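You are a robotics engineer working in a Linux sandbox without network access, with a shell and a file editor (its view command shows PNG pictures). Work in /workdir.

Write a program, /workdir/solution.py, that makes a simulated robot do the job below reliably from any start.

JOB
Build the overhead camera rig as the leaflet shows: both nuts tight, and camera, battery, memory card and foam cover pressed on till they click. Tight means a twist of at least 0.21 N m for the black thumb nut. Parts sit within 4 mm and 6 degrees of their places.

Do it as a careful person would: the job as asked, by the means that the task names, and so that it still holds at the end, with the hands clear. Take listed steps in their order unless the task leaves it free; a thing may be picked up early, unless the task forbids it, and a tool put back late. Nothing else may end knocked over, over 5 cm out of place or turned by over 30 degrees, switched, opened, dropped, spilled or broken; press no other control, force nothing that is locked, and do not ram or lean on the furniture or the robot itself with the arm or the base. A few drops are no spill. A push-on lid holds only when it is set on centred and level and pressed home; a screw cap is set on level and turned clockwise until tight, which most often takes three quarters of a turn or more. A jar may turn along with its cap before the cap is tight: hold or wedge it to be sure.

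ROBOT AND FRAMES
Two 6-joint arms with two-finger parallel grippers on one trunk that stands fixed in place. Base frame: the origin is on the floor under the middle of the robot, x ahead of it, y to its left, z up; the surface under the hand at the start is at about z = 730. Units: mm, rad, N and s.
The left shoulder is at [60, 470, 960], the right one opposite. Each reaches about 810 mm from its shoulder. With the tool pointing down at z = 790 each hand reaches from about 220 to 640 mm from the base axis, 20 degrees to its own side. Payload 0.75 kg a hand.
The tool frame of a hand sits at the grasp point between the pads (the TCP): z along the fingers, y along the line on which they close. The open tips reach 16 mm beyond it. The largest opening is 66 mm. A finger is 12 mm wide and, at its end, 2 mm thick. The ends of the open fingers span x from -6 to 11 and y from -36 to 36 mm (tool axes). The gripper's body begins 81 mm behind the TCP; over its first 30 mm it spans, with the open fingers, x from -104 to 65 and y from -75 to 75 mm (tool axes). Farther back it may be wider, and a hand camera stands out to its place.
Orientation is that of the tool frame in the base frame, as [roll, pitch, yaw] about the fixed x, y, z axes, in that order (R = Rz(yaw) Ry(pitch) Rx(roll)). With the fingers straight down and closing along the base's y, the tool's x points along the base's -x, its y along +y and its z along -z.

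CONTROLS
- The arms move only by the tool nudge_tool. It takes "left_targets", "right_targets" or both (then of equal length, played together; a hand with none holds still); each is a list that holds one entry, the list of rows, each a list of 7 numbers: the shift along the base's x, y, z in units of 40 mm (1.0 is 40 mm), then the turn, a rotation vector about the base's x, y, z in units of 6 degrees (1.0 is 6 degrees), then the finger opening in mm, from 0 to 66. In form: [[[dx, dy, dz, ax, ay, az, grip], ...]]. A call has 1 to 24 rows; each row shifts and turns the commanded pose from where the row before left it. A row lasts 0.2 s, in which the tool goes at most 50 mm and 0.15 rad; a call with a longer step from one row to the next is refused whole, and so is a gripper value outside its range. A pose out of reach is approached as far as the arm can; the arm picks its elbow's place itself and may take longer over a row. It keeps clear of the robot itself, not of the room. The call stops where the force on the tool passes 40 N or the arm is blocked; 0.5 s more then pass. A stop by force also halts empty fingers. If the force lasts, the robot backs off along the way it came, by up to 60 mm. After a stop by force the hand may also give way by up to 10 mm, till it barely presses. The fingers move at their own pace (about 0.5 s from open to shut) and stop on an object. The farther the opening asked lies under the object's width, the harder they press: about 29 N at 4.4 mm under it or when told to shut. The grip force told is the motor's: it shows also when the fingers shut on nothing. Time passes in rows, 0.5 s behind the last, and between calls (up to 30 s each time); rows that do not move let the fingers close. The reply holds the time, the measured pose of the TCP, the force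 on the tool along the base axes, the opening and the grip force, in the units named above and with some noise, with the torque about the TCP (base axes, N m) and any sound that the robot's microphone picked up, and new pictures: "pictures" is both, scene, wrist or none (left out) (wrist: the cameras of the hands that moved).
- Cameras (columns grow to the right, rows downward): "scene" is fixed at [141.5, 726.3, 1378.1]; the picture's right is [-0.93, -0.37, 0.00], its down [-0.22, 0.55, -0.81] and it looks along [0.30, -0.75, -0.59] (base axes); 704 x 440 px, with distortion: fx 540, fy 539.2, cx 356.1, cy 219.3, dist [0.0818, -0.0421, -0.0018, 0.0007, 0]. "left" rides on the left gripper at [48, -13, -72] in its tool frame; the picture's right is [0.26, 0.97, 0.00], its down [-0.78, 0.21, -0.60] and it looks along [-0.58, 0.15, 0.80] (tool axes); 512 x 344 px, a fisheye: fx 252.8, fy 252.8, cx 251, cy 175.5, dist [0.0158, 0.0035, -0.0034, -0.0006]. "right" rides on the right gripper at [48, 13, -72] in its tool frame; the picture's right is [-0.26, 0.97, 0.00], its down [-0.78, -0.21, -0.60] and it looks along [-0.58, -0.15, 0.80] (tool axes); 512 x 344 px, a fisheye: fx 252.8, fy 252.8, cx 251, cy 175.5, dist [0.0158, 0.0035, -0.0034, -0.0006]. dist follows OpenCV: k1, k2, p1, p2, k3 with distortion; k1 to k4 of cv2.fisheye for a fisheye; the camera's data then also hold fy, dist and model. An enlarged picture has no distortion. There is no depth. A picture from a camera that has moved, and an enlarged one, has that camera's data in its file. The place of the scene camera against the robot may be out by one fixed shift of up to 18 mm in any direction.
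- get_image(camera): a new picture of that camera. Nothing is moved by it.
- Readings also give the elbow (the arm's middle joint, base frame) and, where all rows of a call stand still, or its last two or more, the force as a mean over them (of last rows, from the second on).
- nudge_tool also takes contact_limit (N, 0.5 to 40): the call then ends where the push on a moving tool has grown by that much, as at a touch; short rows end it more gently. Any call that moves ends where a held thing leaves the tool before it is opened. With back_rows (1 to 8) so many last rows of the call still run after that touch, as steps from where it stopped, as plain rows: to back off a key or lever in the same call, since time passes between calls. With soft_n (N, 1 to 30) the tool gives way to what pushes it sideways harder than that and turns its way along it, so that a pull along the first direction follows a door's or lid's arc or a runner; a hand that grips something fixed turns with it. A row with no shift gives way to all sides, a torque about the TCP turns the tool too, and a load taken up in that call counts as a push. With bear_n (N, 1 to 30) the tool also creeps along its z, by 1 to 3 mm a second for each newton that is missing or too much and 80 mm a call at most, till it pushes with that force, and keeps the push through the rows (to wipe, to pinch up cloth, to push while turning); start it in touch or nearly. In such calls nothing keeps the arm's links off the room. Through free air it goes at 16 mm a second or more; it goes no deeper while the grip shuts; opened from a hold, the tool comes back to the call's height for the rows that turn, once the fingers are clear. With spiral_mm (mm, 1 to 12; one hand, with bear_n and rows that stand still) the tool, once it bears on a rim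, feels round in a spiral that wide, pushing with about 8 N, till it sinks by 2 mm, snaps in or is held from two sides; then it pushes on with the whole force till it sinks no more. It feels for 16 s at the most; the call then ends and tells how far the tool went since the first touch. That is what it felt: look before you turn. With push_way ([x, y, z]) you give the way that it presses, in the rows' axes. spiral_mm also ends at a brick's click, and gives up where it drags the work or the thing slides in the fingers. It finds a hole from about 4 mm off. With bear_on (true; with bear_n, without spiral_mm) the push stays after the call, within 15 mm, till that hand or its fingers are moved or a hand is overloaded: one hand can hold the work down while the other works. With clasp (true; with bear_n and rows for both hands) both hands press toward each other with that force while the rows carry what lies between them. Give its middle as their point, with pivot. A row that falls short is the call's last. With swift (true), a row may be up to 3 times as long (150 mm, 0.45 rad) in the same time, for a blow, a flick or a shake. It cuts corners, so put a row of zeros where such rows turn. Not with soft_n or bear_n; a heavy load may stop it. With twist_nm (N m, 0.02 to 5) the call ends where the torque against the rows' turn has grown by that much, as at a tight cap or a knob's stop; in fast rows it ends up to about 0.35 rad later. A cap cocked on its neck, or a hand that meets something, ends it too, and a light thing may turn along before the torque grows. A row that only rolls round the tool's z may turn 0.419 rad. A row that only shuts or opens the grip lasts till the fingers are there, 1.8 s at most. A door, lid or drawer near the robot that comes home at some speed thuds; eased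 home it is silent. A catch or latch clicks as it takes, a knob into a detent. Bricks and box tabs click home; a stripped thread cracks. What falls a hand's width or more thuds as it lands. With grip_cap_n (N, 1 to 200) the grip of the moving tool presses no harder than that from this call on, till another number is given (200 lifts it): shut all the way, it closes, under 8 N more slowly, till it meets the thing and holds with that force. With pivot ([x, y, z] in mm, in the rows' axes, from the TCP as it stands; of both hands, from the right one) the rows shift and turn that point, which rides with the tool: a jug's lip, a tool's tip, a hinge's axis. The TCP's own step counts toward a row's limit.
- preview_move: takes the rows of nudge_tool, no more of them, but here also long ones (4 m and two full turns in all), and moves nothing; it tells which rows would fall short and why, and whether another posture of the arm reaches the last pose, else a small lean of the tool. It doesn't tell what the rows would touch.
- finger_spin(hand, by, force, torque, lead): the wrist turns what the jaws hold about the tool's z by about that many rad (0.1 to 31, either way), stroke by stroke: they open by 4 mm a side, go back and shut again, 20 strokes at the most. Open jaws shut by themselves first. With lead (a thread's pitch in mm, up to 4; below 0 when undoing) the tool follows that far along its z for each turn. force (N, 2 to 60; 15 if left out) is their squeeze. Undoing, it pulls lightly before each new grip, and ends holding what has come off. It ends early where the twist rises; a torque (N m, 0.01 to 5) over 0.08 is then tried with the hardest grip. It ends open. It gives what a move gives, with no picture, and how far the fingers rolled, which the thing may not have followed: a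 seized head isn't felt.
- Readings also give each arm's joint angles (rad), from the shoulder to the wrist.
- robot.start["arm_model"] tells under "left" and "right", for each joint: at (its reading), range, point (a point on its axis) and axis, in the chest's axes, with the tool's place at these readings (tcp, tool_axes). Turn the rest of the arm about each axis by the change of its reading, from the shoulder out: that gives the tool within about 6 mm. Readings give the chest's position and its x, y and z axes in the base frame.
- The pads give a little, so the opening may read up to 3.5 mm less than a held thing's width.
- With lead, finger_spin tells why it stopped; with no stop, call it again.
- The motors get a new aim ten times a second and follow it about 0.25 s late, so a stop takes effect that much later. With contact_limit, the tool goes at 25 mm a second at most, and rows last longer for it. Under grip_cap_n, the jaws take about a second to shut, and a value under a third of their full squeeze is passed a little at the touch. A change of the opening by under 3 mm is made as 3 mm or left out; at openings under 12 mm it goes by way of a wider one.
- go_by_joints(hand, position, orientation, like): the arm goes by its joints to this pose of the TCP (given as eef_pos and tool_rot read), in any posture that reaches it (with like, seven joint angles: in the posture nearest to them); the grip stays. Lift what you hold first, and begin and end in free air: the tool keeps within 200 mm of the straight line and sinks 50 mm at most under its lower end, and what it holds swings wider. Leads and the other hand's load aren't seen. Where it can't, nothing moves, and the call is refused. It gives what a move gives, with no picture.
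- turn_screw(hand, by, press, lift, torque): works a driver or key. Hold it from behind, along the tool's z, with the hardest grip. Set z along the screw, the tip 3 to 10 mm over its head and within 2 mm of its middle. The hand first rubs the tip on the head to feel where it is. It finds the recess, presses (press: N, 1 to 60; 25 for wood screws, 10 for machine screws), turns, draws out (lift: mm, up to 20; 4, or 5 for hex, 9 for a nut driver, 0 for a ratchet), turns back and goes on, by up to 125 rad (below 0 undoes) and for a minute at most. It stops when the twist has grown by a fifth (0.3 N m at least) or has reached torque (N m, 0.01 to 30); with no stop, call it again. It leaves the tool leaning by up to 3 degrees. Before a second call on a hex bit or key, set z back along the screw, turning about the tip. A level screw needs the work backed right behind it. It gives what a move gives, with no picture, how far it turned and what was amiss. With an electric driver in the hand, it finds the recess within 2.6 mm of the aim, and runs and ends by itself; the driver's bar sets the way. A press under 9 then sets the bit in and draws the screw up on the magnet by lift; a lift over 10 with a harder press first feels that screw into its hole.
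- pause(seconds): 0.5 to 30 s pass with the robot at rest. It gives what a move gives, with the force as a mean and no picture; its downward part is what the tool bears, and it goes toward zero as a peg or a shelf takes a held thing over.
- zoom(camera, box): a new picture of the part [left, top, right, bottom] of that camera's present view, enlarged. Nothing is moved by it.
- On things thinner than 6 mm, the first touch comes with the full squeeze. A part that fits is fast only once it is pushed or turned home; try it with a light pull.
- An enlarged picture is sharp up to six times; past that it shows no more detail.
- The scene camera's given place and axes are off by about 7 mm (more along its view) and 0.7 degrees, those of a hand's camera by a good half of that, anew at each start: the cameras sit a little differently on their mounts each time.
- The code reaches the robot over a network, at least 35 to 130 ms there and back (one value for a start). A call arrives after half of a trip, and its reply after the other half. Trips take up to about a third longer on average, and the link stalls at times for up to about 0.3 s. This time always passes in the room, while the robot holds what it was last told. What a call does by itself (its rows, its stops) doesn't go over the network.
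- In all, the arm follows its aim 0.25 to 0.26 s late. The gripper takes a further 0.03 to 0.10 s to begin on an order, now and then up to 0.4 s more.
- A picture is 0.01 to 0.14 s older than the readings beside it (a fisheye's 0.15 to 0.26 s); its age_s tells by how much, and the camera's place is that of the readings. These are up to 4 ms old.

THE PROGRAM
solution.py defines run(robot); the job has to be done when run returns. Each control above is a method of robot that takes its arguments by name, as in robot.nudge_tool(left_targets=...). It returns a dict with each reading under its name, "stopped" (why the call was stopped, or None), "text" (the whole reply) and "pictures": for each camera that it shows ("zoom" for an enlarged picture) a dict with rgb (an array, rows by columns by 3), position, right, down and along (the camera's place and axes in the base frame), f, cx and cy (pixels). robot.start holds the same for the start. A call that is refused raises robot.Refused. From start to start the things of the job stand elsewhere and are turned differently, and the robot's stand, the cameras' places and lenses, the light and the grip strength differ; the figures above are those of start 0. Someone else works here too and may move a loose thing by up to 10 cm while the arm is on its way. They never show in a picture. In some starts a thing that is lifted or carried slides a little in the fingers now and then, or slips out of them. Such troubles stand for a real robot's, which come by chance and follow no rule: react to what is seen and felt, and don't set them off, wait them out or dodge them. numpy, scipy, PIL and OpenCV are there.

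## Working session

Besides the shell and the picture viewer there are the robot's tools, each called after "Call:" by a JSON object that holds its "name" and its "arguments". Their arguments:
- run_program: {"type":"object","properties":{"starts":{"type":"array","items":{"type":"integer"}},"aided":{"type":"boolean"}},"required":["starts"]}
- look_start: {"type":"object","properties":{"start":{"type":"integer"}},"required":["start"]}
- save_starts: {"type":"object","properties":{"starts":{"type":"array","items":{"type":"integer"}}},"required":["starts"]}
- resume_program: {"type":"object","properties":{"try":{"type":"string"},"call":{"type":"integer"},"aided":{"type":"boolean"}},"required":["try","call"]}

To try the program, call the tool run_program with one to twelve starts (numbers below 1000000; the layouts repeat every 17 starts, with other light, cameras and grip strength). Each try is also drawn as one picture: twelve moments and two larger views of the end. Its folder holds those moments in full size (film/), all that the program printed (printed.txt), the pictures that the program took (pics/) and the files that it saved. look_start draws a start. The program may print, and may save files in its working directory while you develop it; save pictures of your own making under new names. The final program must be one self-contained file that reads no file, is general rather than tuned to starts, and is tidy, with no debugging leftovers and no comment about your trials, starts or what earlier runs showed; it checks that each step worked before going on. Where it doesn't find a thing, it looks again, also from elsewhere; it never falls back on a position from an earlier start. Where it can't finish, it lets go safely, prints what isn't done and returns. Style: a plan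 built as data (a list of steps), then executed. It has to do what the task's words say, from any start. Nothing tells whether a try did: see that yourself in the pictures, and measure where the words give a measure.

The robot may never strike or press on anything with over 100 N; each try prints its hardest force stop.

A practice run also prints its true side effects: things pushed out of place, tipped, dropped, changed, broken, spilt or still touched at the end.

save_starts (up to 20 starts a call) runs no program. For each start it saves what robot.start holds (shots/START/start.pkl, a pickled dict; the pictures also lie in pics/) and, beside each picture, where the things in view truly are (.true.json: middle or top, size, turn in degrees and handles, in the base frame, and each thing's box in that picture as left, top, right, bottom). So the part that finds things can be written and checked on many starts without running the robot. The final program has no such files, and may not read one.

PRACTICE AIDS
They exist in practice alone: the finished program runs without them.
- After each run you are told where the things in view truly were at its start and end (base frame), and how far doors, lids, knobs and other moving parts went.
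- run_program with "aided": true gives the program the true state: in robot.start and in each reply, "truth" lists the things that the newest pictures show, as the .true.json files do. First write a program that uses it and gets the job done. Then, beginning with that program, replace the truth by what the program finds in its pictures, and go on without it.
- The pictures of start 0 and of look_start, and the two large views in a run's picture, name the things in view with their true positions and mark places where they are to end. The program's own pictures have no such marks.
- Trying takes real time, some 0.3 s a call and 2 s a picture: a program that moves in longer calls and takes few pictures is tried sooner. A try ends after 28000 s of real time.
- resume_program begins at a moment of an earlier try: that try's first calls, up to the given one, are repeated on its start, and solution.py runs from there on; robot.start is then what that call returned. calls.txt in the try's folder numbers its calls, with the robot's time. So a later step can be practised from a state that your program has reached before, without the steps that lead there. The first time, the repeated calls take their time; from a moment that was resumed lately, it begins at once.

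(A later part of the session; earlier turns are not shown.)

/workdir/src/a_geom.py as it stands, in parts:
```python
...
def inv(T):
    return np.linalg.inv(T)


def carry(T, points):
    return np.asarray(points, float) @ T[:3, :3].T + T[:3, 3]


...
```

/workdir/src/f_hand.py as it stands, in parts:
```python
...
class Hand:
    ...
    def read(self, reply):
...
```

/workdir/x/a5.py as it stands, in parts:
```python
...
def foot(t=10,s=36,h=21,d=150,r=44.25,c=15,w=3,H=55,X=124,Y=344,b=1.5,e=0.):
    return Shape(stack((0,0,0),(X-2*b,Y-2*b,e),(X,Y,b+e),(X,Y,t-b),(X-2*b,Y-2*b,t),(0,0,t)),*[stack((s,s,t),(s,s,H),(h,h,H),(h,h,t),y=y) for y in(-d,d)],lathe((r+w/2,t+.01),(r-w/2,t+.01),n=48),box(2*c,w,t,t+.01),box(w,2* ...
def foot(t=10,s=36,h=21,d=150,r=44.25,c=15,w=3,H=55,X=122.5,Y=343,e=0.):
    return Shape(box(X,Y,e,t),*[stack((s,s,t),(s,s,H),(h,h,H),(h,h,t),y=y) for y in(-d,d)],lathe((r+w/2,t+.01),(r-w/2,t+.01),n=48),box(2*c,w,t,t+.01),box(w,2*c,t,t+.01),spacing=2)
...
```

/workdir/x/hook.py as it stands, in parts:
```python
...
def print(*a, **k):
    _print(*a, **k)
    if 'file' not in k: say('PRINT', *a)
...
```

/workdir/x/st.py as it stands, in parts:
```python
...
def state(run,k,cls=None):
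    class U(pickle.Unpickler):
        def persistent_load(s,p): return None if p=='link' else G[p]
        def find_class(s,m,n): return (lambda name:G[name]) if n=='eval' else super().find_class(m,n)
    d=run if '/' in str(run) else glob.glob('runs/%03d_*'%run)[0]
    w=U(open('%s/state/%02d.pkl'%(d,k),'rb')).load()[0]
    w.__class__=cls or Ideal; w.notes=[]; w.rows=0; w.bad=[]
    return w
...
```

```bash
cd /workdir && cat src/n_fit.py src/y_steps.py src/z_run.py x/hook.py
```

```text
# ---------------------------------------------------------------- putting parts in

HOVER = 12.0
BEST_PLACE = (495, -45)
TIGHT = 0.3


def footing(bases):
    """The frame in which a part's place is given: its base, or the line from one post's top to the other's."""
    if len(bases) == 1:
        return bases[0].T
    left, right = (carry(base.T, (0, 0, POST_LENGTH)) for base in bases)
    return pose((left + right) / 2) @ turn('z', np.degrees(np.arctan2(right[0] - left[0], left[1] - right[1])))


class Seat:
    """Where a held part is to go: a pose on its bases, reached along their upright axis."""

    def __init__(self, step, bases, thing, hold):
        self.step, self.bases, self.thing, self.hand = step, bases, thing, hold.hand
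        self.local = shift(z=-step.short) @ inv(footing(bases)) @ hold.T
        self.ends = np.array([(0, s * POST_Y, 0) for s in SIDES] if len(bases) > 1 else [(0, 0, 0)], float)

    def pose(self, height=0.0):
        return footing(self.bases) @ shift(z=height) @ self.local

    def tool(self, height):
        return self.pose(height) @ inv(self.thing.local)

    @property
    def height(self):
        return (inv(self.pose()) @ self.thing.T)[2, 3]

    @property
    def mouths(self):
        """Where the part first meets its bases."""
        return carry(self.pose(self.step.depth), self.ends)

    def error(self):
        """How far the part's ends are off their axes, and how far it is turned, in degrees."""
        off = inv(self.pose()) @ self.thing.T
        return (norm((carry(off, self.ends) - self.ends)[:, :2], 1).max(),
                lean_of(off) if self.thing.kind.round else np.degrees(norm(rotvec(off))))


class Fitter(Handler):
    """Lines parts up by sight and slides them home by feel."""

    def __init__(self, robot):
        super().__init__(robot)
        self.built, self.last = {}, None

    def bases(self, step):
        return [self.built[name] for name in step.bases]

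    def post_watch(self, seat, hold):
        """Bring the free hand's camera to see the mouth from across the holding hand's view."""
        hand, eye = seat.hand, self.other(seat.hand)
        mouth = min(seat.mouths, key=lambda point: norm(point - eye.shoulder))
        view = unit((mouth - hand.camera.T[:3, 3]) * (1, 1, 0))
        path = hand.blocks_at(hold.q, WIDEST).reshape(-1, 8, 3)
        q = self.viewpoint(eye, mouth + (0, 0, 4), 170, lambda cameras: 1.5 * np.abs(cameras[:, :3, 2] @ view)
                           + 2 * np.abs(cameras[:, 2, 2] + 0.35), (seat.thing, *seat.bases), path)
        if q is None:
            return self.park(eye)
        eye.grip = WIDEST
        self.travel(eye, q)
        return eye

    def watch(self, seat, eye):
        """Sight the part and its bases from both hands."""
        things, seen = [seat.thing, *seat.bases], []
        for hand, mouth in itertools.product(filter(None, (seat.hand, eye)), seat.mouths):
            near = [t for t in self.things if t.built and t not in things and norm(t.centre - mouth) < 130]
            points = np.r_[around(mouth, 32), around(seat.hand.T[:3, 3], 22)]
            seen.append(self.look(hand, things + near, points))
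        for thing, results in zip(things, zip(*seen)):
            if False in results and True not in results:
                thing.doubt(1.5, 1.5)
                raise Trouble('the %s is not as it was thought to be' % thing.name)

    def line_up(self, seat, eye):
        """Hold the part square over the mouth, a little above it."""
        step = seat.step
        for k, height in enumerate((7, 5, 3.5, 3, 3, 3)):
            self.glide({seat.hand: seat.tool(step.depth + height)}, 6)
            if k < 2:
                self.watch(seat, eye)
            mm, degrees = seat.error()
            if k > 0 and mm < 0.5 * step.leeway and degrees < 1:
                return

    def slide_in(self, seat):
        """Lower the part, by small steps at the mouth, and wiggle it where it sticks; True if it gets far enough."""
        hand, step = seat.hand, seat.step
        q, height, wiggles = hand.q, seat.height, 0
        low = step.short - (0 if step.short else 3)
        while height > low or (wiggles < 2 and seat.height > step.short + step.catch):
            height = max(height - (3.5 if height > step.depth - 10 else 20), low, seat.height - 28)
            q = self.lead(hand, q, [seat.tool(height)])
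            if seat.height > max(height + 4.5, step.short + step.catch) or height == low and seat.height > step.short + step.catch:
                stuck, wiggles = seat.height, wiggles + 1
                height = stuck - (3.5 if step.leeway < 1.5 else 7)
                q = self.lead(hand, q, [shift(r * np.cos(a), r * np.sin(a)) @ seat.tool(height)
                                        for a, r in zip(np.arange(15) * 0.9, np.r_[np.linspace(0.5, 2.5, 14), 0])])
                if seat.height > stuck - 2:
                    return False
            if seat.height < step.short + step.catch and step.finish != 'rest':
                break
        return seat.height < step.short + step.catch

    def press_home(self, seat):
        """Push straight down, ever harder, till the part clicks."""
        hand, trim, calm = seat.hand, np.zeros(3), seat.hand.force * (1, 1, 0)
        direction = unit(np.r_[0.005 * (seat.bases[0].T[:2, 3] - seat.pose()[:2, 3]), -1])
        try:
            for newtons in range(6, 32, 3):
                if 'click' in self.heard:
                    break
                q = hand.line(seat.tool(seat.height), 99)[-1]
                lever = joint_effect(hand.frames(q), seat.thing.centre)[:3]
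                self.play({hand: [hand.command(q, lever.T @ (newtons * direction + trim) / STIFFNESS)]}, 3)
                trim += 0.4 * (newtons * direction + hand.force - 0.5 * calm) * (1, 1, 0.5)
        except Stopped:
            pass
        self.relax(hand)
        return 'click' in self.heard

    def relax(self, hand):
        """Take the load off the arm where it stands."""
        hand.way = np.zeros(6)
        self.play({hand: [hand.command(hand.q)]}, 1)

    def swing(self, seat):
        """The turns about the seat's axis, in degrees, between which the hand can go with the nut."""
        hand, ends = seat.hand, []
        fixed = self.obstacles([seat.thing, *seat.bases], self.other(hand))
        for side in SIDES:
            q, angle = hand.q, 0
            while abs(angle) < 60:
                q = nearest(hand.angles(seat.pose() @ turn('z', angle + 6 * side) @ inv(seat.thing.local)), q)
                blocks = hand.blocks_at(q, opening_for(hand.held_width))
                if strain(q) > 4 or clearance(blocks[:, :8], fixed)[0] < 1 or clearance(blocks[:, 8:], fixed)[0] < 10:
                    break
                angle += 6 * side
            ends.append(angle)
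        return ends

    def screw_tight(self, seat, eye):
        """Turn the nut clockwise, stroke by stroke, till it resists."""
        hand, nut = seat.hand, seat.thing
        grasp, (first, last), start = inv(nut.local), self.swing(seat), 0
        hand.way_out = []

        def arc(a, b, height):
            return [seat.pose(height) @ turn('z', angle) @ grasp for angle in np.linspace(a, b, int(abs(b - a) / 6.5) + 2)[1:]]

        for stroke in range(80):
            try:
                self.lead(hand, hand.q, arc(start, last, seat.height - 2), 40, twist_nm=TIGHT)
            except Stopped:
                self.relax(hand)
                return True
            nut.put(seat.bases[0], seat.pose(seat.height), (0.3, 0.3, 1.5), 0.5)
            hand.holds = None
            self.set_grip(hand, hand.held_width + 12, 2)
            self.lead(hand, hand.q, arc(last, first, seat.height), 40)
            hand.learn(hand.q - 2 * STILL * hand.way)
            self.watch(seat, eye)
            self.glide({hand: seat.pose(seat.height) @ turn('z', first) @ grasp})
            self.shut(hand, nut, hand.held_width)
            nut.put(hand, seat.pose(seat.height) @ turn('z', first), 0.5, 0.5)
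            hand.holds, start = nut, first
        return False

    def insert(self, step, thing, hold):
        hand = hold.hand
        seat = Seat(step, self.bases(step), thing, hold)
        self.travel(hand, hold.q[-3])
        self.check_hold(hand)
        eye = self.post_watch(seat, hold)
        self.watch(seat, eye)
        for _ in range(5):
            self.line_up(seat, eye)
            hand.way_out, self.heard = [seat.tool(step.depth + HOVER)], ''
            done = self.slide_in(seat) and (step.finish != 'click' or self.press_home(seat))
            self.unsettle(seat.bases)
            if done:
                break
            self.back_out(hand)
            self.check_hold(hand)
            self.watch(seat, eye)
        else:
            raise Trouble('the %s does not go in' % thing.name)
        if step.finish == 'screw' and not self.screw_tight(seat, eye):
            raise Trouble('the %s does not get tight' % step.name)
        thing.put(seat.bases[0], footing(seat.bases) @ step.place, (0.6, 0.6, 4), 1.5)
        thing.name, thing.built = step.name, True
        self.built[step.name] = thing
        self.release(hand)
        self.unsettle(seat.bases)
        for looker in filter(None, (hand, eye)):
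            self.look(looker, [thing, *seat.bases])

    def unsettle(self, bases):
        """A touch may have shifted the bases in their own seats, and the foot on the board."""
        self.foot.doubt((1, 1, 0), (0, 0, 0.4))
        for base in bases:
            while base is not self.foot:
                base.doubt((0.3, 0.3, 0), (0.5, 0.5, 0.8))
                base = base.parent

    def mount(self, step):
        """Bring a part of the step's kind to its place, regrasping it as often as it takes."""
        for moves in range(8):
            spare = [t for t in self.things if t.kind is step.kind and not t.built]
            held = [t for t in spare if t.parent in self.hands]
            for thing in spare:
                self.find(thing)
            seat = shift(z=step.short) @ footing(self.bases(step)) @ step.place
            best = (np.inf,)
            for thing in held or sorted(spare, key=lambda t: (t is not self.last, -t.centre[1])):
                best = min(best, (*self.plan(thing, seat, step.depth + HOVER - step.short, REGRASP + moves), thing),
                           key=lambda plan: plan[0])
                if best[0] < 9:
                    break
            if np.isinf(best[0]):
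                raise Trouble('no way is seen to bring the %s to its place' % step.name)
            _, action, holds, self.last = best
            if action == 'insert':
                return self.insert(step, self.last, *holds)
            {'pick': self.pick, 'pass': self.hand_over, 'set down': self.set_down}[action](self.last, *holds)

    def draw_foot(self):
        """Draw the foot, by both its sockets, some way toward the place that the arms reach best."""
        foot = self.foot
        if abs(yaw_of(foot.T)) > 90:
            foot.put(None, foot.T @ turn('z', 180), (2, 2, 0.4), (0.2, 0.2, 0.5))
        self.built['foot'], foot.built = foot, True
        shifts = np.array([shift(-r * np.cos(a), -r * np.sin(a)) for r in (20, 30, 40) for a in np.radians([0, 15, 30, 45])])
        room = clearance(spread_blocks(shifts @ foot.T, FOOT.blocks + (0, 0, 2)), self.obstacles([foot, self.board]))
        gain = norm(foot.T[:2, 3] - BEST_PLACE) - norm((shifts @ foot.T)[:, :2, 3] - BEST_PLACE, 1) - 99 * (room < 8)
        if gain.max() < 15:
            return
        move, holds = shifts[gain.argmax()], []
        for hand in self.hands:
            own = [hold for hold in self.placed(self.grasps(hand, foot), foot, foot.T, 0)
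                   if (inv(foot.T) @ hold.T @ hold.grasp)[1, 3] * hand.sign > 0]
            holds.append(cheapest(self.placed(own, foot, move @ foot.T, 0)).before)
        if None in holds:
            return
        for hold in holds:
            self.approach(hold, foot)
        for hold in holds:
            self.shut(hold.hand, foot, hold.width)
        starts = [hand.T for hand in self.hands]
        self.glide({hand: shift(z=2) @ move @ hand.T for hand in self.hands}, 5, free=False)
        went = np.mean([hand.T[:2, 3] - T[:2, 3] for hand, T in zip(self.hands, starts)], 0)
        foot.local = shift(*went) @ foot.local
        foot.doubt((3, 3, 0), (0, 0, 1))
        for hand in self.hands:
            hand.held_width = 36
            self.release(hand)
        for hand in self.hands:
            self.look(hand, [foot])


# ---------------------------------------------------------------- the plan

# A part, what it goes on and where it sits there, how far it slides in, how far off the axis it still finds its way,
# how it is made fast, how far above its seat it may stop sliding, and how far above its seat it is let go.
Step = namedtuple('Step', 'name kind bases place depth leeway finish catch short', defaults=('rest', 4.0, 0.0))

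BOTH = (('left', 1), ('right', -1))
PLAN = [
    *[Step(side + ' post', POST, ['foot'], shift(0, s * POST_Y, 10), 45, 2) for side, s in BOTH],
    *[Step(side + ' sleeve', SLEEVE, [side + ' post'], shift(z=45), 169, 3, short=4) for side, s in BOTH],
    *[Step(side + ' light panel', PANEL, [side + ' post'], shift(z=81) @ turn('z', -90 * s), 133, 3, short=4) for side, s in BOTH],
    *[Step(side + ' diffuser', DIFFUSER, [side + ' light panel'], shift(40.3, 0, 3), 47, 1.6, short=12) for side, s in BOTH],
    Step('bridge', BRIDGE, ['left post', 'right post'], SAME, 24, 3),
    *[Step(side + ' nut', NUT, [side + ' post'], shift(z=POST_LENGTH + 8), 16, 2, 'screw', 11) for side, s in BOTH],
    Step('lens', LENS, ['bridge'], shift(z=7.9 - 46.6), 50, 2, short=7),
    Step('camera', CAMERA, ['lens'], shift(z=54), 8, 1.6, 'click', 5.5),
    Step('memory card', CARD, ['camera'], shift(0, CARD_Y, 16), 26, 1, 'click', 8, 8),
    Step('battery', BATTERY, ['camera'], shift(0, BATTERY_Y, 12), 30, 1, 'click', 8, 8),
    Step('microphone', MIC, ['bridge'], shift(0, MIC_Y, 8), 18, 2),
    Step('foam cover', FOAM, ['microphone'], shift(z=48), 28, 2, 'click', 20),
]


def carry_out(rig, action, *arguments):
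    """Do one step, and after a trouble try it again from a fresh look."""
    for _ in range(6):
        try:
            rig.recover()
            return action(*arguments)
        except Trouble as trouble:
            print('trouble:', trouble)
    raise Lost('gave up after repeated trouble')


def run(robot):
    rig = Fitter(robot)
    carry_out(rig, rig.survey)
    carry_out(rig, rig.draw_foot)
    for step in PLAN:
        carry_out(rig, rig.mount, step)
# dev harness: logging, overlays, state saving / resuming
import pickle, io, os, time, json, traceback, functools
np.set_printoptions(precision=2, suppress=True, linewidth=220)
OPT = json.load(open('/workdir/opt.json'))
_log = open('log.txt', 'w', buffering=1)
class D: calls = 0; shots = 0; t = 0.0; last = None; drawn = None; rows = []
def say(*a): print('%6.1f #%d' % (D.t, D.calls), *a, file=_log)
def r1(v): return np.round(np.asarray(v, float), 1)
class Link:
    def __init__(s, robot): s.robot, s.Refused, s.start = robot, robot.Refused, robot.start
    def __getattr__(s, n):
        def f(**k):
            r = getattr(s.robot, n)(**k); D.calls += 1
            if 'time' in r:
                D.t = r['time']; D.last = r
                odd = [l for l in r['text'].splitlines() if not l.startswith(('time', 'left', 'right', 'chest', 'stopped'))]
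                if odd or r['stopped']: say('  REPLY', r['stopped'], odd)
                D.rows.append((D.calls, n, k, {a: b for a, b in r.items() if a not in ('text', 'pictures')}))
            return r
        return f
def flush_picture():
    if D.drawn is not None and D.drawn[1]:
        pic, items, name = D.drawn; im = np.ascontiguousarray((255 * (pic.rgb[..., ::-1] / 255.) ** 0.75).astype(np.uint8))
        for pts, ok in items:
            for u, v in pic.project(pts).round().astype(int):
                if 0 <= u < 512 and 0 <= v < 512: im[v, u] = (0, 255, 0) if ok else (255, 0, 255)
        os.makedirs('o', exist_ok=True); cv2.imwrite('o/%s.jpg' % name, cv2.rotate(im, cv2.ROTATE_180), [1, 92])
    D.drawn = None
_snap, _sight, _fit = Watcher.snap, Watcher.sight, Picture.fit
def snap(self, hand, *a, **k):
    flush_picture(); p = _snap(self, hand, *a, **k); D.drawn = (p, [], '%04d%s' % (D.calls, hand.side[0])); p.call = D.calls
    D.rows.append((D.calls, 'view', hand.side, {t.name + str(i): inv(hand.camera.T) @ t.T for i, t in enumerate(self.things) if t.known}))
    return p
def fit(self, *a, **k): D.fit = _fit(self, *a, **k); return D.fit
def sight(self, hand, picture, thing):
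    before = inv(hand.camera.T) @ thing.T; D.fit = None; r = _sight(self, hand, picture, thing)
    if D.fit is not None:
        g = gap(before, inv(hand.camera.T) @ thing.T if r else D.fit.T)
        if D.drawn and len(D.fit.points): D.drawn[1].append((D.fit.points, r))
        picture.notes = getattr(picture, 'notes', []) + ['%s%s %.2f (%.1f,%.1f)' % ('' if r else '!', thing.name, D.fit.score, norm(g[:3]), np.degrees(norm(g[3:])))]
    return r
Watcher.snap, Watcher.sight, Picture.fit = snap, sight, fit
def traced(cls, name, before=None, after=None):
    f = getattr(cls, name)
    @functools.wraps(f)
    def g(self, *a, **k):
        if before: say(before(self, *a, **k))
        r = f(self, *a, **k)
        if after: say(after(self, r, *a, **k))
        return r
    setattr(cls, name, g)
def tilt(g): return int(round(np.degrees(np.arccos(np.clip(-g[2, 2], -1, 1))) * np.sign(-g[2, 0] + 1e-9)))
def hs(h): return '%s tilt %d at %s w%d cost %.1f' % (h.hand.side, tilt(h.grasp), r1(h.grasp[:3, 3]), h.width, h.cost)
def notes(self, r, hand, *a, **k): return '    look %s ' % hand.side[0] + '; '.join(getattr(D.drawn[0], 'notes', []))
traced(Watcher, 'look', after=notes)
traced(Finder, 'scan', after=lambda s, r, hand, *a, **k: '  scan %s missing %s' % (hand.side, [t.name for t in s.things if not t.known]))
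for n in ('pick', 'set_down', 'hand_over'): traced(Handler, n, before=lambda s, t, *h, n=n: '  %s %s at %s: %s' % (n, t.name, r1(t.T[:3, 3]), ' -> '.join(map(hs, h))))
traced(Fitter, 'insert', before=lambda s, st, t, h: '  insert %s' % hs(h), after=lambda s, r, st, t, h: '  placed: off %s' % r1(gap(st.place, inv(footing(s.bases(st))) @ t.T) * [1, 1, 1, 57, 57, 57]))
traced(Handler, 'shut', after=lambda s, r, h, t, w: '    shut %.1f (w %d) force %.1f' % (h.opening, w, D.last[h.side + '_grip_force']))
traced(Robot, 'glide', after=lambda s, r, goals, *a, **k: '    glide ' + ' '.join('%s err %s F %s' % (h.side[0], r1(gap(g, h.T) * [1, 1, 1, 57, 57, 57]), r1(h.force)) for h, g in goals.items()))
traced(Robot, 'lead', after=lambda s, r, h, q, g, *a, **k: '    lead%d z %.1f err %s F %s M %s' % (len(g), g[-1][2, 3], r1(gap(g[-1], h.T) * [1, 1, 1, 57, 57, 57]), r1(h.force), h.moment))
traced(Fitter, 'slide_in', before=lambda s, seat: '   slide from %.1f error %s' % (seat.height, np.round(seat.error(), 2)), after=lambda s, r, seat: '   slid %s to %.1f error %s' % (r, seat.height, np.round(seat.error(), 2)))
traced(Fitter, 'swing', after=lambda s, r, seat: '   swing %s' % r)
traced(Fitter, 'press_home', after=lambda s, r, seat: '   pressed %s to %.1f error %s' % (r, seat.height, np.round(seat.error(), 2)))
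_play = Robot.play
def play(self, aims, hold=0, **k):
    _play(self, aims, hold, **k)
    if hold == 3 and all(aims.values()):
        for h in aims: say('    push F', r1(h.force), 'M', h.moment, 'at', r1(h.T[:3, 3]))
Robot.play = play
_judge = Finder.judge
def judge(self, hand, picture, thing, guesses):
    r = _judge(self, hand, picture, thing, guesses)
    if r and r[0][0] > 0.3:
        say('    judge', thing.name, 'wide' if guesses[0][1] is None else 'close', ' '.join('%.2f/%.2f' % (w, f.score) for w, T, f in r[:3]), np.round(carry(hand.camera.T @ r[0][2].T, thing.kind.shape.centre)))
        if D.drawn and len(r[0][2].points): D.drawn[1].append((r[0][2].points, r[0][0] > SURE_FIT))
    return r
Finder.judge = judge
traced(Fitter, 'watch', after=lambda s, r, seat, eye: '   watch h %.1f error %s' % (seat.height - seat.step.depth, np.round(seat.error(), 2)))
NAMES = {id(v): k for k, v in list(globals().items()) if isinstance(v, (Kind, type)) and k[0].isupper()}
class Saver(pickle.Pickler):
    def persistent_id(s, o):
        if isinstance(o, Link): return 'link'
        if isinstance(o, Kind): return NAMES[id(o)]
    def reducer_override(s, o):
        if isinstance(o, type) and id(o) in NAMES and o.__module__ == Kind.__module__: return eval, (NAMES[id(o)],)
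        return NotImplemented
def save(rig, k):
    os.makedirs('state', exist_ok=True); Saver(open('state/%02d.pkl' % k, 'wb')).dump((rig, k, D.calls, D.t))
    pickle.dump(D.rows, open('rows.pkl', 'wb'))
def restore(path, link):
    class U(pickle.Unpickler):
        def persistent_load(s, p): return link if p == 'link' else globals()[p]
        def find_class(s, m, n): return (lambda name: globals()[name]) if n == 'eval' else super().find_class(m, n)
    return U(open(path, 'rb')).load()
_print = print
def print(*a, **k):
    _print(*a, **k)
    if 'file' not in k: say('PRINT', *a)
def run(robot):
    link = Link(robot); first = -2
    if robot.start['time'] > 0:
        rig, first, D.calls, D.t = restore('/workdir/' + OPT['resume'], link)
    else: rig = Fitter(link)
    k = first - 1
    try:
        for k in range(first, OPT.get('until', len(PLAN))):
            save(rig, k + 2); say('STEP', k + 2, PLAN[k].name if k >= 0 else ('survey', 'foot')[k], 'cpu %.0f' % time.process_time())
            if k in OPT.get('skip', []): continue
            carry_out(rig, *([rig.survey], [rig.draw_foot])[k] if k < 0 else (rig.mount, PLAN[k]))
        save(rig, k + 3); say('END', k + 3)
        if 'extra' in globals(): extra(rig)
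    except Exception:
        say(traceback.format_exc()); _print(traceback.format_exc()[-700:])
    flush_picture(); pickle.dump(D.rows, open('rows.pkl', 'wb'))
    for t in rig.things: say('  belief', t.name, t.known, r1(t.centre), round(yaw_of(t.T), 1), round(lean_of(t.T), 1))
```

View /workdir/start0/pics/000_scene.png

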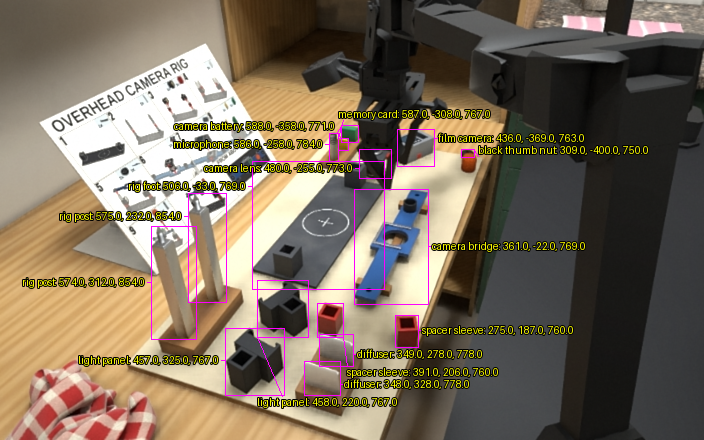

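```bash
cd /workdir && ls runs | tail -8 && ls runs/029_start3 runs/029_start3/film && tail -60 runs/029_start3/log.txt | cut -c1-220; ls v | tail -40; ls x
```

```text
022_start4
023_start4
024_start0
025_start0
026_start0
027_start0
028_start3
029_start3
runs/029_start3:
calls.txt
film
film.png
log.txt
o
pics
printed.txt
rows.pkl
solution.py
state

runs/029_start3/film:
00_0s.png
01_26s.png
02_51s.png
03_79s.png
04_108s.png
05_142s.png
06_176s.png
07_222s.png
08_280s.png
09_348s.png
10_439s.png
11_527s.png
 504.6 #437     look r !bridge 0.77 (3.1,0.6)
 504.6 #438     look r bridge 0.79 (1.1,0.3)
 506.1 #439     glide r err [ 0.1  0.2  0.1  0.1  0.1 -0. ] F [-1.3  0.   1.7]
 507.6 #440     shut 35.5 (w 36) force 32.9
 509.0 #441     glide r err [-0.4 -1.5 -4.5 -0.5  0.2 -0.2] F [ 1.9  0.9 -5.6]
 509.0 #442     look r bridge 0.78 (4.3,6.0)
 509.0 #442   insert right tilt -29 at [ -0.2 -55.3   2.5] w36 cost 0.2
 518.2 #445     look r !bridge 0.26 (2.7,0.8)
 518.2 #446     look r !bridge 0.29 (4.1,3.6)
 518.2 #446 PRINT trouble: the bridge does not show in the fingers
 518.2 #446   insert right tilt -29 at [ -0.2 -55.3   2.5] w36 cost 0.2
 519.9 #448     look r !bridge 0.30 (4.9,3.1)
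 519.9 #449     look r !bridge 0.28 (3.2,4.0)
 519.9 #449 PRINT trouble: the bridge does not show in the fingers
 519.9 #449   insert right tilt -29 at [ -0.2 -55.3   2.5] w36 cost 0.2
 521.6 #451     look r !bridge 0.29 (8.3,6.8)
 521.6 #452     look r !bridge 0.28 (7.4,5.9)
 521.6 #452 PRINT trouble: the bridge does not show in the fingers
 521.6 #452   insert right tilt -29 at [ -0.2 -55.3   2.5] w36 cost 0.2
 523.3 #454     look r !bridge 0.27 (3.5,3.9)
 523.3 #455     look r !bridge 0.27 (5.6,7.4)
 523.3 #455 PRINT trouble: the bridge does not show in the fingers
 523.3 #455   insert right tilt -29 at [ -0.2 -55.3   2.5] w36 cost 0.2
 525.0 #457     look r !bridge 0.29 (6.4,4.6)
 525.0 #458     look r !bridge 0.28 (5.9,5.3)
 525.0 #458 PRINT trouble: the bridge does not show in the fingers
 525.0 #458   insert right tilt -29 at [ -0.2 -55.3   2.5] w36 cost 0.2
 526.8 #460     look r !bridge 0.26 (4.6,8.4)
 526.8 #461     look r !bridge 0.26 (7.6,7.1)
 526.8 #461 PRINT trouble: the bridge does not show in the fingers
 526.8 #461 Traceback (most recent call last):
  File "solution.py", line 2129, in run
    carry_out(rig, *([rig.survey], [rig.draw_foot])[k] if k < 0 else (rig.mount, PLAN[k]))
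    ~~~~~~~~~^^^^^^^^^^^^^^^^^^^^^^^^^^^^^^^^^^^^^^^^^^^^^^^^^^^^^^^^^^^^^^^^^^^^^^^^^^^^^
  File "solution.py", line 2009, in carry_out
    raise Lost('gave up after repeated trouble')
<run_path>.Lost: gave up after repeated trouble

 526.8 #461   belief board True [461.2 -71.  735.7] -0.5 0.2
 526.8 #461   belief bridge True [508.4 -68.6 989.4] 1.1 0.1
 526.8 #461   belief foot True [515.1 -71.1 770.1] -0.7 0.1
 526.8 #461   belief camera True [ 474.9 -452.8  762.8] -159.1 0.0
 526.8 #461   belief right light panel True [ 513.6 -205.5  858.4] 88.4 1.1
 526.8 #461   belief left light panel True [515.5  61.7 857.8] -91.1 1.5
 526.8 #461   belief lens True [ 478.  -306.1  772.5] -0.5 0.1
 526.8 #461   belief right sleeve True [ 513.2 -222.3  814.6] -0.6 0.5
 526.8 #461   belief left sleeve True [516.2  78.6 815.1] -0.8 1.4
 526.8 #461   belief foam cover True [ 365.6 -446.4  758.7] -0.3 0.2
 526.8 #461   belief nut True [ 293.6 -173.1  749.8] -0.2 0.1
 526.8 #461   belief nut True [ 291.7 -319.6  749.5] -0.3 0.1
 526.8 #461   belief post rack True [589.1 216.9 756.4] -0.4 0.2
 526.8 #461   belief left post True [516.   77.9 859.7] -0.9 1.0
 526.8 #461   belief right post True [ 513.3 -221.5  860.3] -1.3 0.3
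 526.8 #461   belief diffuser rack True [364.4 252.7 753.6] -1.5 0.3
 526.8 #461   belief left diffuser True [514.5  36.1 867.9] -91.3 2.8
 526.8 #461   belief right diffuser True [ 513.1 -183.4  873.3] 86.2 2.3
 526.8 #461   belief tray True [ 583.9 -362.5  751. ] -0.4 0.3
 526.8 #461   belief microphone True [ 584.  -312.4  784.4] -0.4 0.2
 526.8 #461   belief memory card True [ 583.8 -362.3  766.8] -0.7 0.3
 526.8 #461   belief battery True [ 583.5 -412.6  770.7] -0.3 0.4
a.txt
b.txt
m1.png
m2.png
a1.py
a10.py
a11.py
a12.py
a13.py
a14.py
a15.py
a16.py
a2.py
a3.py
a4.py
a5.py
a6.py
a7.py
a8.py
a9.py
calib.pkl
crop.py
e1.py
e2.py
e3.py
e_fine.py
e_k.py
e_parts.py
e_rep.py
held.py
hook.py
ideal.py
items.py
k.py
kin.py
lag.py
lag2.py
lib0.py
m1.py
m2.py
ov.py
probe.py
q.py
rp.py
st.py
t1.py
t2.py
t3.py
t4.py
t5.py
t6.py
t7.py
true3.py
why.py
```

```bash
cd /workdir && cat x/st.py && cat > x/p1.py <<'EOF'
exec(open('x/st.py').read())
w=state('029_start3',10)
for n in ('left post','right post'):
    t=w.built[n]; print(n, np.round(carry(inv(w.foot.T)@t.T,[(0,0,0),(0,0,190),(0,0,214)]),1))
EOF
./py x/p1.py; cat x/ideal.py; cat x/ov.py; grep -n "STEP" runs/029_start3/log.txt
```

```text
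"""state(run,k): a saved rig, offline; ideal harness"""
exec(open('x/ideal.py').read().split("if __name__=='__main__':\n  for a in sys.argv[1:]:\n    w=ideal")[0])
def state(run,k,cls=None):
    class U(pickle.Unpickler):
        def persistent_load(s,p): return None if p=='link' else G[p]
        def find_class(s,m,n): return (lambda name:G[name]) if n=='eval' else super().find_class(m,n)
    d=run if '/' in str(run) else glob.glob('runs/%03d_*'%run)[0]
    w=U(open('%s/state/%02d.pkl'%(d,k),'rb')).load()[0]
    w.__class__=cls or Ideal; w.notes=[]; w.rows=0; w.bad=[]
    return w
def hs(H,n=7): return ' '.join('%s/%d/%.1f'%(','.join('%d'%round(x) for x in np.r_[h.grasp[1:3,3],np.degrees(np.arctan2(h.grasp[1,1],h.grasp[0,1]))]),tilt(h.grasp),h.cost) for h in sorted(H,key=lambda h:h.cost)[:n])+' (%d)'%len(H)
def why(w,st,n=7):
    seat=shift(z=st.short)@footing(w.bases(st))@st.place
    for t in [t for t in w.things if t.kind is st.kind and not t.built]:
        print(st.name,'at',t.T[:3,3],round(yaw_of(t.T)),'seat',seat[:3,3],'near',[(u.name,(u.centre-t.centre)[:2].round()) for u in w.things if u is not t and norm(u.centre-t.centre)<110])
        for hand in w.hands:
            g=w.grasps(hand,t)
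            print(' ',hand.side,'firsts',hs(w.placed(g,t,t.T,lift_for(t)),n))
            print(' ',hand.side,'lasts ',hs(w.placed(g,t,seat,st.depth+HOVER-st.short),n))
"""ideal.py S ... : the whole plan on a perfect robot (planning and routing only)"""
exec(open('x/t7.py').read().split("if __name__")[0])
class Ideal(Fitter):
    def play(s,*a,**k): pass
    def drive(s,paths,hold=1):
        for h,qs in paths.items(): h.q=qs[-1]; h.opening=h.opening if h.holds else h.grip; s.rows+=len(qs)
    def glide(s,goals,pace=15,free=True):
        for h,g in goals.items(): h.q=h.line(g,pace)[-1]
    def lead(s,h,start,goals,pace=8,**k):
        for g in goals: h.q=h.line(g,pace)[-1]
        return h.q
    def set_grip(s,h,o,rows=2): h.grip=h.opening=o
    def shut(s,h,t,w): h.grip=w-8; h.opening=w
    def look(s,h,things,*a,**k): return [True]*len(things)
    def press_home(s,seat): return True
    def screw_tight(s,seat,eye): s.note('swing%s'%s.swing(seat)); return True
    def slide_in(s,seat): s.lead(seat.hand,0,[seat.tool(seat.step.short)]); return True
    def route(s,h,g):
        t=time.process_time(); r=super().route(h,g); t=time.process_time()-t
        if r is None or t>2: s.note('ROUTE%s(%.0fs)'%('-FAIL' if r is None else '',t)); s.bad.append((h.side,h.q,g))
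        return r
    def note(s,x): s.notes.append(x)
    def pick(s,t,h): s.note('%s%d'%(h.hand.side[0],tilt(h.grasp))); super().pick(t,h)
    def set_down(s,t,h): s.note('_'); super().set_down(t,h)
    def hand_over(s,t,g,h): s.note('~%s%d'%(h.hand.side[0],tilt(h.grasp))); super().hand_over(t,g,h)
    def insert(s,st,t,h): s.note('c%.1f'%h.cost); super().insert(st,t,h)
    def post_watch(s,*a):
        e=super().post_watch(*a)
        if e is None: s.note('NOEYE')
        return e
def ideal(n):
    w=world(n,Ideal); w.notes=[]; w.rows=0; w.bad=[]; return w
if __name__=='__main__':
  for a in sys.argv[1:]:
    w=ideal(int(a)); out=[]; t0=time.process_time(); G['print']=lambda *a: w.note('['+' '.join(map(str,a[1:]))[:40]+']')
    try:
        x0=w.foot.T[:2,3]; carry_out(w,w.draw_foot); out.append('foot %s->%s'%(x0.round(),w.foot.T[:2,3].round())+''.join(w.notes))
        for st in PLAN:
            w.notes=[]; out.append(''.join(x[0] for x in st.name.split())+':'); carry_out(w,w.mount,st); out[-1]+=' '.join(w.notes)
    except Lost as e: out[-1]+=" ".join(w.notes[:3])+" LOST"
    del G['print']; print(a,'cpu %.0fs rows %d'%(time.process_time()-t0,w.rows),' | '.join(out),flush=True)
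"""ov.py run cols scale call call ... : overlays montage"""
from dev import *
run=glob.glob('runs/%s_*'%sys.argv[1].zfill(3) if '_' not in sys.argv[1] else 'runs/'+sys.argv[1])[0]
ims=[]
for c in sys.argv[4:]:
    f=glob.glob(run+'/o/%04d*'%int(c))
    if f: im=cv2.imread(f[0]); cv2.putText(im,f[0].split('/')[-1][:5],(4,18),0,.6,(0,255,255),2); ims.append(im)
grid(ims,int(sys.argv[2]),scale=float(sys.argv[3]))
1:   0.0 #0 STEP 0 survey cpu 1
38:  53.6 #39 STEP 1 foot cpu 13
39:  53.6 #39 STEP 2 left post cpu 13
97: 101.1 #87 STEP 3 right post cpu 15
183: 177.3 #162 STEP 4 left sleeve cpu 20
240: 244.6 #217 STEP 5 right sleeve cpu 23
294: 306.8 #269 STEP 6 left light panel cpu 25
332: 344.7 #303 STEP 7 right light panel cpu 26
389: 410.5 #358 STEP 8 left diffuser cpu 28
424: 449.0 #390 STEP 9 right diffuser cpu 29
469: 498.1 #433 STEP 10 bridge cpu 32Traceback (most recent call last):
  File "/workdir/x/p1.py", line 2, in <module>
    w=state('029_start3',10)
  File "<string>", line 7, in state
TypeError: %d format: a real number is required, not str
```

```bash
cd /workdir && sed -i "s/state('029_start3',10)/state(29,10)/" x/p1.py && ./py x/p1.py; sed -n 97,183p runs/029_start3/log.txt | cut -c1-200
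```

```text
left post [[ -0.  150.6  10.3]
 [ -1.4 147.5 200.3]
 [ -1.6 147.1 224.3]]
right post [[   0.3 -150.6   10.5]
 [  -0.4 -150.5  200.5]
 [  -0.5 -150.4  224.5]]
 101.1 #87 STEP 3 right post cpu 15
 101.1 #87   pick post at [588.8 178.9 747.5]: left tilt -68 at [  0.   0. 170.] w20 cost 0.7
 110.6 #90     look l post 0.87 (1.5,0.6)
 111.7 #91     glide l err [-1.  -0.6 -0.8  0.2 -0.2 -0.2] F [-4.6  0.8  1. ]
 111.7 #92     look l post 0.85 (1.2,0.3)
 113.0 #93     glide l err [-0.2  0.1 -0.4  0.3 -0.2  0.1] F [-4.   0.9  0.5]
 114.7 #94     shut 19.4 (w 20) force 33.5
 116.4 #95     glide l err [ 1.1  0.1 -8.4 -0.   0.7  0.1] F [ 0.5 -0.7 -3. ]
 116.4 #96     look l post 0.75 (2.4,0.5)
 116.4 #96   hand_over post at [588.6 177.2 778.2]: left tilt -67 at [  0.7   1.  170.8] w20 cost 0.1 -> right tilt 90 at [  0.   0. 120.] w20 cost 0.9
 120.5 #98     look l post 0.81 (2.2,0.7)
 125.2 #100     look r post 0.84 (2.1,0.2)
 126.2 #101     glide r err [-0.1  0.3  3.1  0.5 -0.   0.4] F [-1.7 -1.7  2. ]
 126.2 #102     look r post 0.88 (0.8,0.1)
 127.8 #103     glide r err [ 0.4 -0.8  1.7  0.2 -0.3 -0.3] F [-0.8 -2.   1.6]
 128.6 #104     glide r err [ 0.6  0.2  0.8  0.2 -0.2 -0.2] F [-1.5 -1.3  0.7]
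 130.1 #105     shut 19.2 (w 20) force 33.0
 132.9 #107     glide l err [ 2.5 -0.4  1.3 -0.2 -0.2  0.5] F [ 3.4 -2.4 -1.2]
 132.9 #108     look r post 0.88 (2.2,4.8)
 132.9 #108   insert right tilt 91 at [ -0.8  -0.2 119.2] w20 cost 0.1
 135.9 #110     look r post 0.90 (1.5,0.5)
 143.7 #113     look r post 0.92 (0.2,0.2)
 143.7 #114     look l post 0.59 (2.6,0.2); foot 0.85 (0.3,0.0)
 143.7 #114    watch h 5.7 error [4.52 0.53]
 144.8 #115     glide r err [ 0.6 -1.5 -1.2 -0.4  0.3 -0.1] F [-1.3 -1.2  0.8]
 144.8 #116     look r post 0.90 (0.1,0.1)
 144.8 #117     look l post 0.59 (0.3,0.1); foot 0.84 (0.1,0.0)
 144.8 #117    watch h 5.1 error [2.33 0.57]
 145.9 #118     glide r err [ 0.8 -1.1 -1.3 -0.1  0.4 -0.2] F [-0.7 -1.2  0.7]
 145.9 #119     look r post 0.91 (0.1,0.0)
 145.9 #120     look l post 0.61 (0.2,0.0); foot 0.84 (0.1,0.0)
 145.9 #120    watch h 3.2 error [2.05 0.64]
 147.0 #121     glide r err [ 0.7 -2.  -1.1  0.2  0.1 -0.3] F [-1.1 -2.1 -1.1]
 147.8 #122     glide r err [-0.3  1.3  0.1 -0.2 -0.1  0. ] F [-1.5 -1.3 -1.2]
 147.8 #122    slide from 48.1 error [0.85 0.24]
 148.6 #123     lead1 z 915.5 err [-0.2  0.2 -0.1  0.2 -0.1 -0. ] F [0.7 0.  0.1] M [-0.04  0.02 -0.04]
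 149.6 #124     lead1 z 912.0 err [ 0.5  0.9  2.6 -0.1 -0.6 -0. ] F [-2.4 -1.9  4.1] M [-0.09  0.15 -0.09]
 150.4 #125     lead1 z 908.5 err [ 1.6  1.5  5.8 -0.1 -1.1  0.1] F [-1.8 -1.4  6.3] M [-0.13  0.14 -0.03]
 154.2 #126     lead15 z 907.3 err [ 2.2  0.2  6.3  0.4 -1.1 -0.3] F [1.3 0.  2.2] M [-0.02 -0.04 -0.08]
 154.2 #126    slid False to 42.7 error [4.64 1.22]
 155.1 #127     glide r err [-0.1  0.8 -1.9 -0.1 -0.5  0. ] F [ 1.7  1.6 -3.2]
 155.1 #128     look r post 0.92 (3.1,1.4)
 155.1 #129     look r post 0.93 (0.2,0.2)
 155.1 #130     look l post 0.64 (0.4,0.0); foot 0.86 (0.1,0.1)
 155.1 #130    watch h 9.9 error [3.37 1.11]
 156.4 #131     glide r err [-0.5  0.4 -0.8  0.1  0.3 -0. ] F [-1.1 -1.2  0.8]
 156.4 #132     look r post 0.92 (0.0,0.1)
 156.4 #133     look l post 0.66 (0.3,0.1); foot 0.84 (0.1,0.0)
 156.4 #133    watch h 5.5 error [2.05 0.36]
 157.5 #134     glide r err [-0.   0.9 -0.8  0.   0.2  0. ] F [-1.3 -1.8  0.1]
 157.5 #135     look r post 0.92 (0.0,0.0)
 157.5 #136     look l post 0.65 (0.1,0.0); foot 0.85 (0.1,0.0)
 157.5 #136    watch h 3.9 error [2.   0.35]
 158.6 #137     glide r err [ 0.1  0.7 -0.   0.  -0.1  0.2] F [-0.2 -0.1  0.7]
 158.6 #137    slide from 48.5 error [0.85 0.17]
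 159.4 #138     lead1 z 915.5 err [-0.1  0.3  0.4  0.2 -0.   0.1] F [-2.7 -1.   0.4] M [0.01 0.11 0.  ]
 160.2 #139     lead1 z 912.0 err [ 0.9  0.1  1.8  0.1 -0.2 -0.1] F [-1.9 -1.2  1.7] M [-0.04  0.22  0.  ]
 161.0 #140     lead1 z 908.5 err [ 1.4  0.5  5.1  0.  -0.6 -0.1] F [-1.8 -1.5  4.7] M [-0.06  0.19 -0.06]
 164.6 #141     lead15 z 906.6 err [ 1.4 -0.5  6.9  0.4 -0.9 -0.3] F [-0.8 -1.3  2.5] M [-0.03  0.03  0.04]
 164.6 #141    slid False to 43.0 error [3.27 1.04]
 165.6 #142     glide r err [ 0.1  0.  -0.2 -0.1 -0.2 -0.2] F [ 2.4  2.5 -3.8]
 165.6 #143     look r post 0.93 (2.4,1.1)
 165.6 #144     look r post 0.89 (0.1,0.0)
 165.6 #145     look l post 0.69 (0.4,0.2); foot 0.87 (0.1,0.0)
 165.6 #145    watch h 11.4 error [2.59 0.85]
 166.8 #146     glide r err [ 0.6  0.2  1.3  0.   0.4 -0. ] F [-0.7 -0.8 -0.1]
 166.8 #147     look r post 0.89 (0.0,0.0)
 166.8 #148     look l post 0.80 (0.3,0.4); foot 0.84 (0.1,0.0)
 166.8 #148    watch h 7.6 error [1.19 0.41]
 167.9 #149     glide r err [ 0.8 -0.9  0.3  0.1 -0.1 -0.1] F [-1.3 -1.3  0.4]
 167.9 #150     look r post 0.89 (0.0,0.0)
 167.9 #151     look l post 0.91 (0.3,0.6); foot 0.85 (0.0,0.0)
 167.9 #151    watch h 4.8 error [0.87 0.23]
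 167.9 #151    slide from 49.8 error [0.87 0.23]
 169.0 #152     lead1 z 915.9 err [ 0.3  0.4 -0.3  0.1 -0.2  0.4] F [-0.4 -1.8  0.4] M [-0.01  0.11  0.08]
 169.9 #153     lead1 z 912.4 err [ 0.8  0.   0.1 -0.  -0.3  0.2] F [-2.4 -2.1  1.7] M [-0.08  0.21  0.  ]
 170.7 #154     lead1 z 908.9 err [ 1.8  0.1  3.1  0.1 -0.7 -0. ] F [-1.6 -0.9  3.2] M [-0.01  0.16 -0.11]
 171.5 #155     lead1 z 905.4 err [ 1.5 -0.3  1.5  0.2 -0.5 -0. ] F [-0.7 -1.7  1. ] M [ 0.01 -0.03  0.  ]
 172.3 #156     lead1 z 901.9 err [ 1.4 -0.5  1.1  0.3 -0.3 -0.1] F [-1.  -0.4 -0.9] M [ 0.02 -0.02 -0.03]
 173.5 #157     lead1 z 881.9 err [ 1.4 -0.7  1.3  0.2 -0.4 -0.1] F [-1.8 -0.9  2.4] M [-0.08  0.05 -0.08]
 174.5 #158     lead1 z 866.6 err [ 1.7 -0.3  3.8  0.2 -0.5 -0.2] F [-3.5 -2.1  3.9] M [-0.07  0.19 -0.07]
 174.5 #158    slid True to 0.8 error [2.79 0.62]
 177.3 #160     glide r err [ 0.5  2.  -0.1 -0.1 -0.2  0.3] F [ 1.4  1.5 -2.3]
 177.3 #161     look r right post 0.85 (1.2,0.2); !foot 0.43 (5.1,1.0)
 177.3 #162     look l right post 0.81 (1.1,0.6); foot 0.83 (0.6,0.2)
 177.3 #162   placed: off [ 0.  -0.3  0.5  0.2 -0.   0.8]
 177.3 #162 STEP 4 left sleeve cpu 20
```

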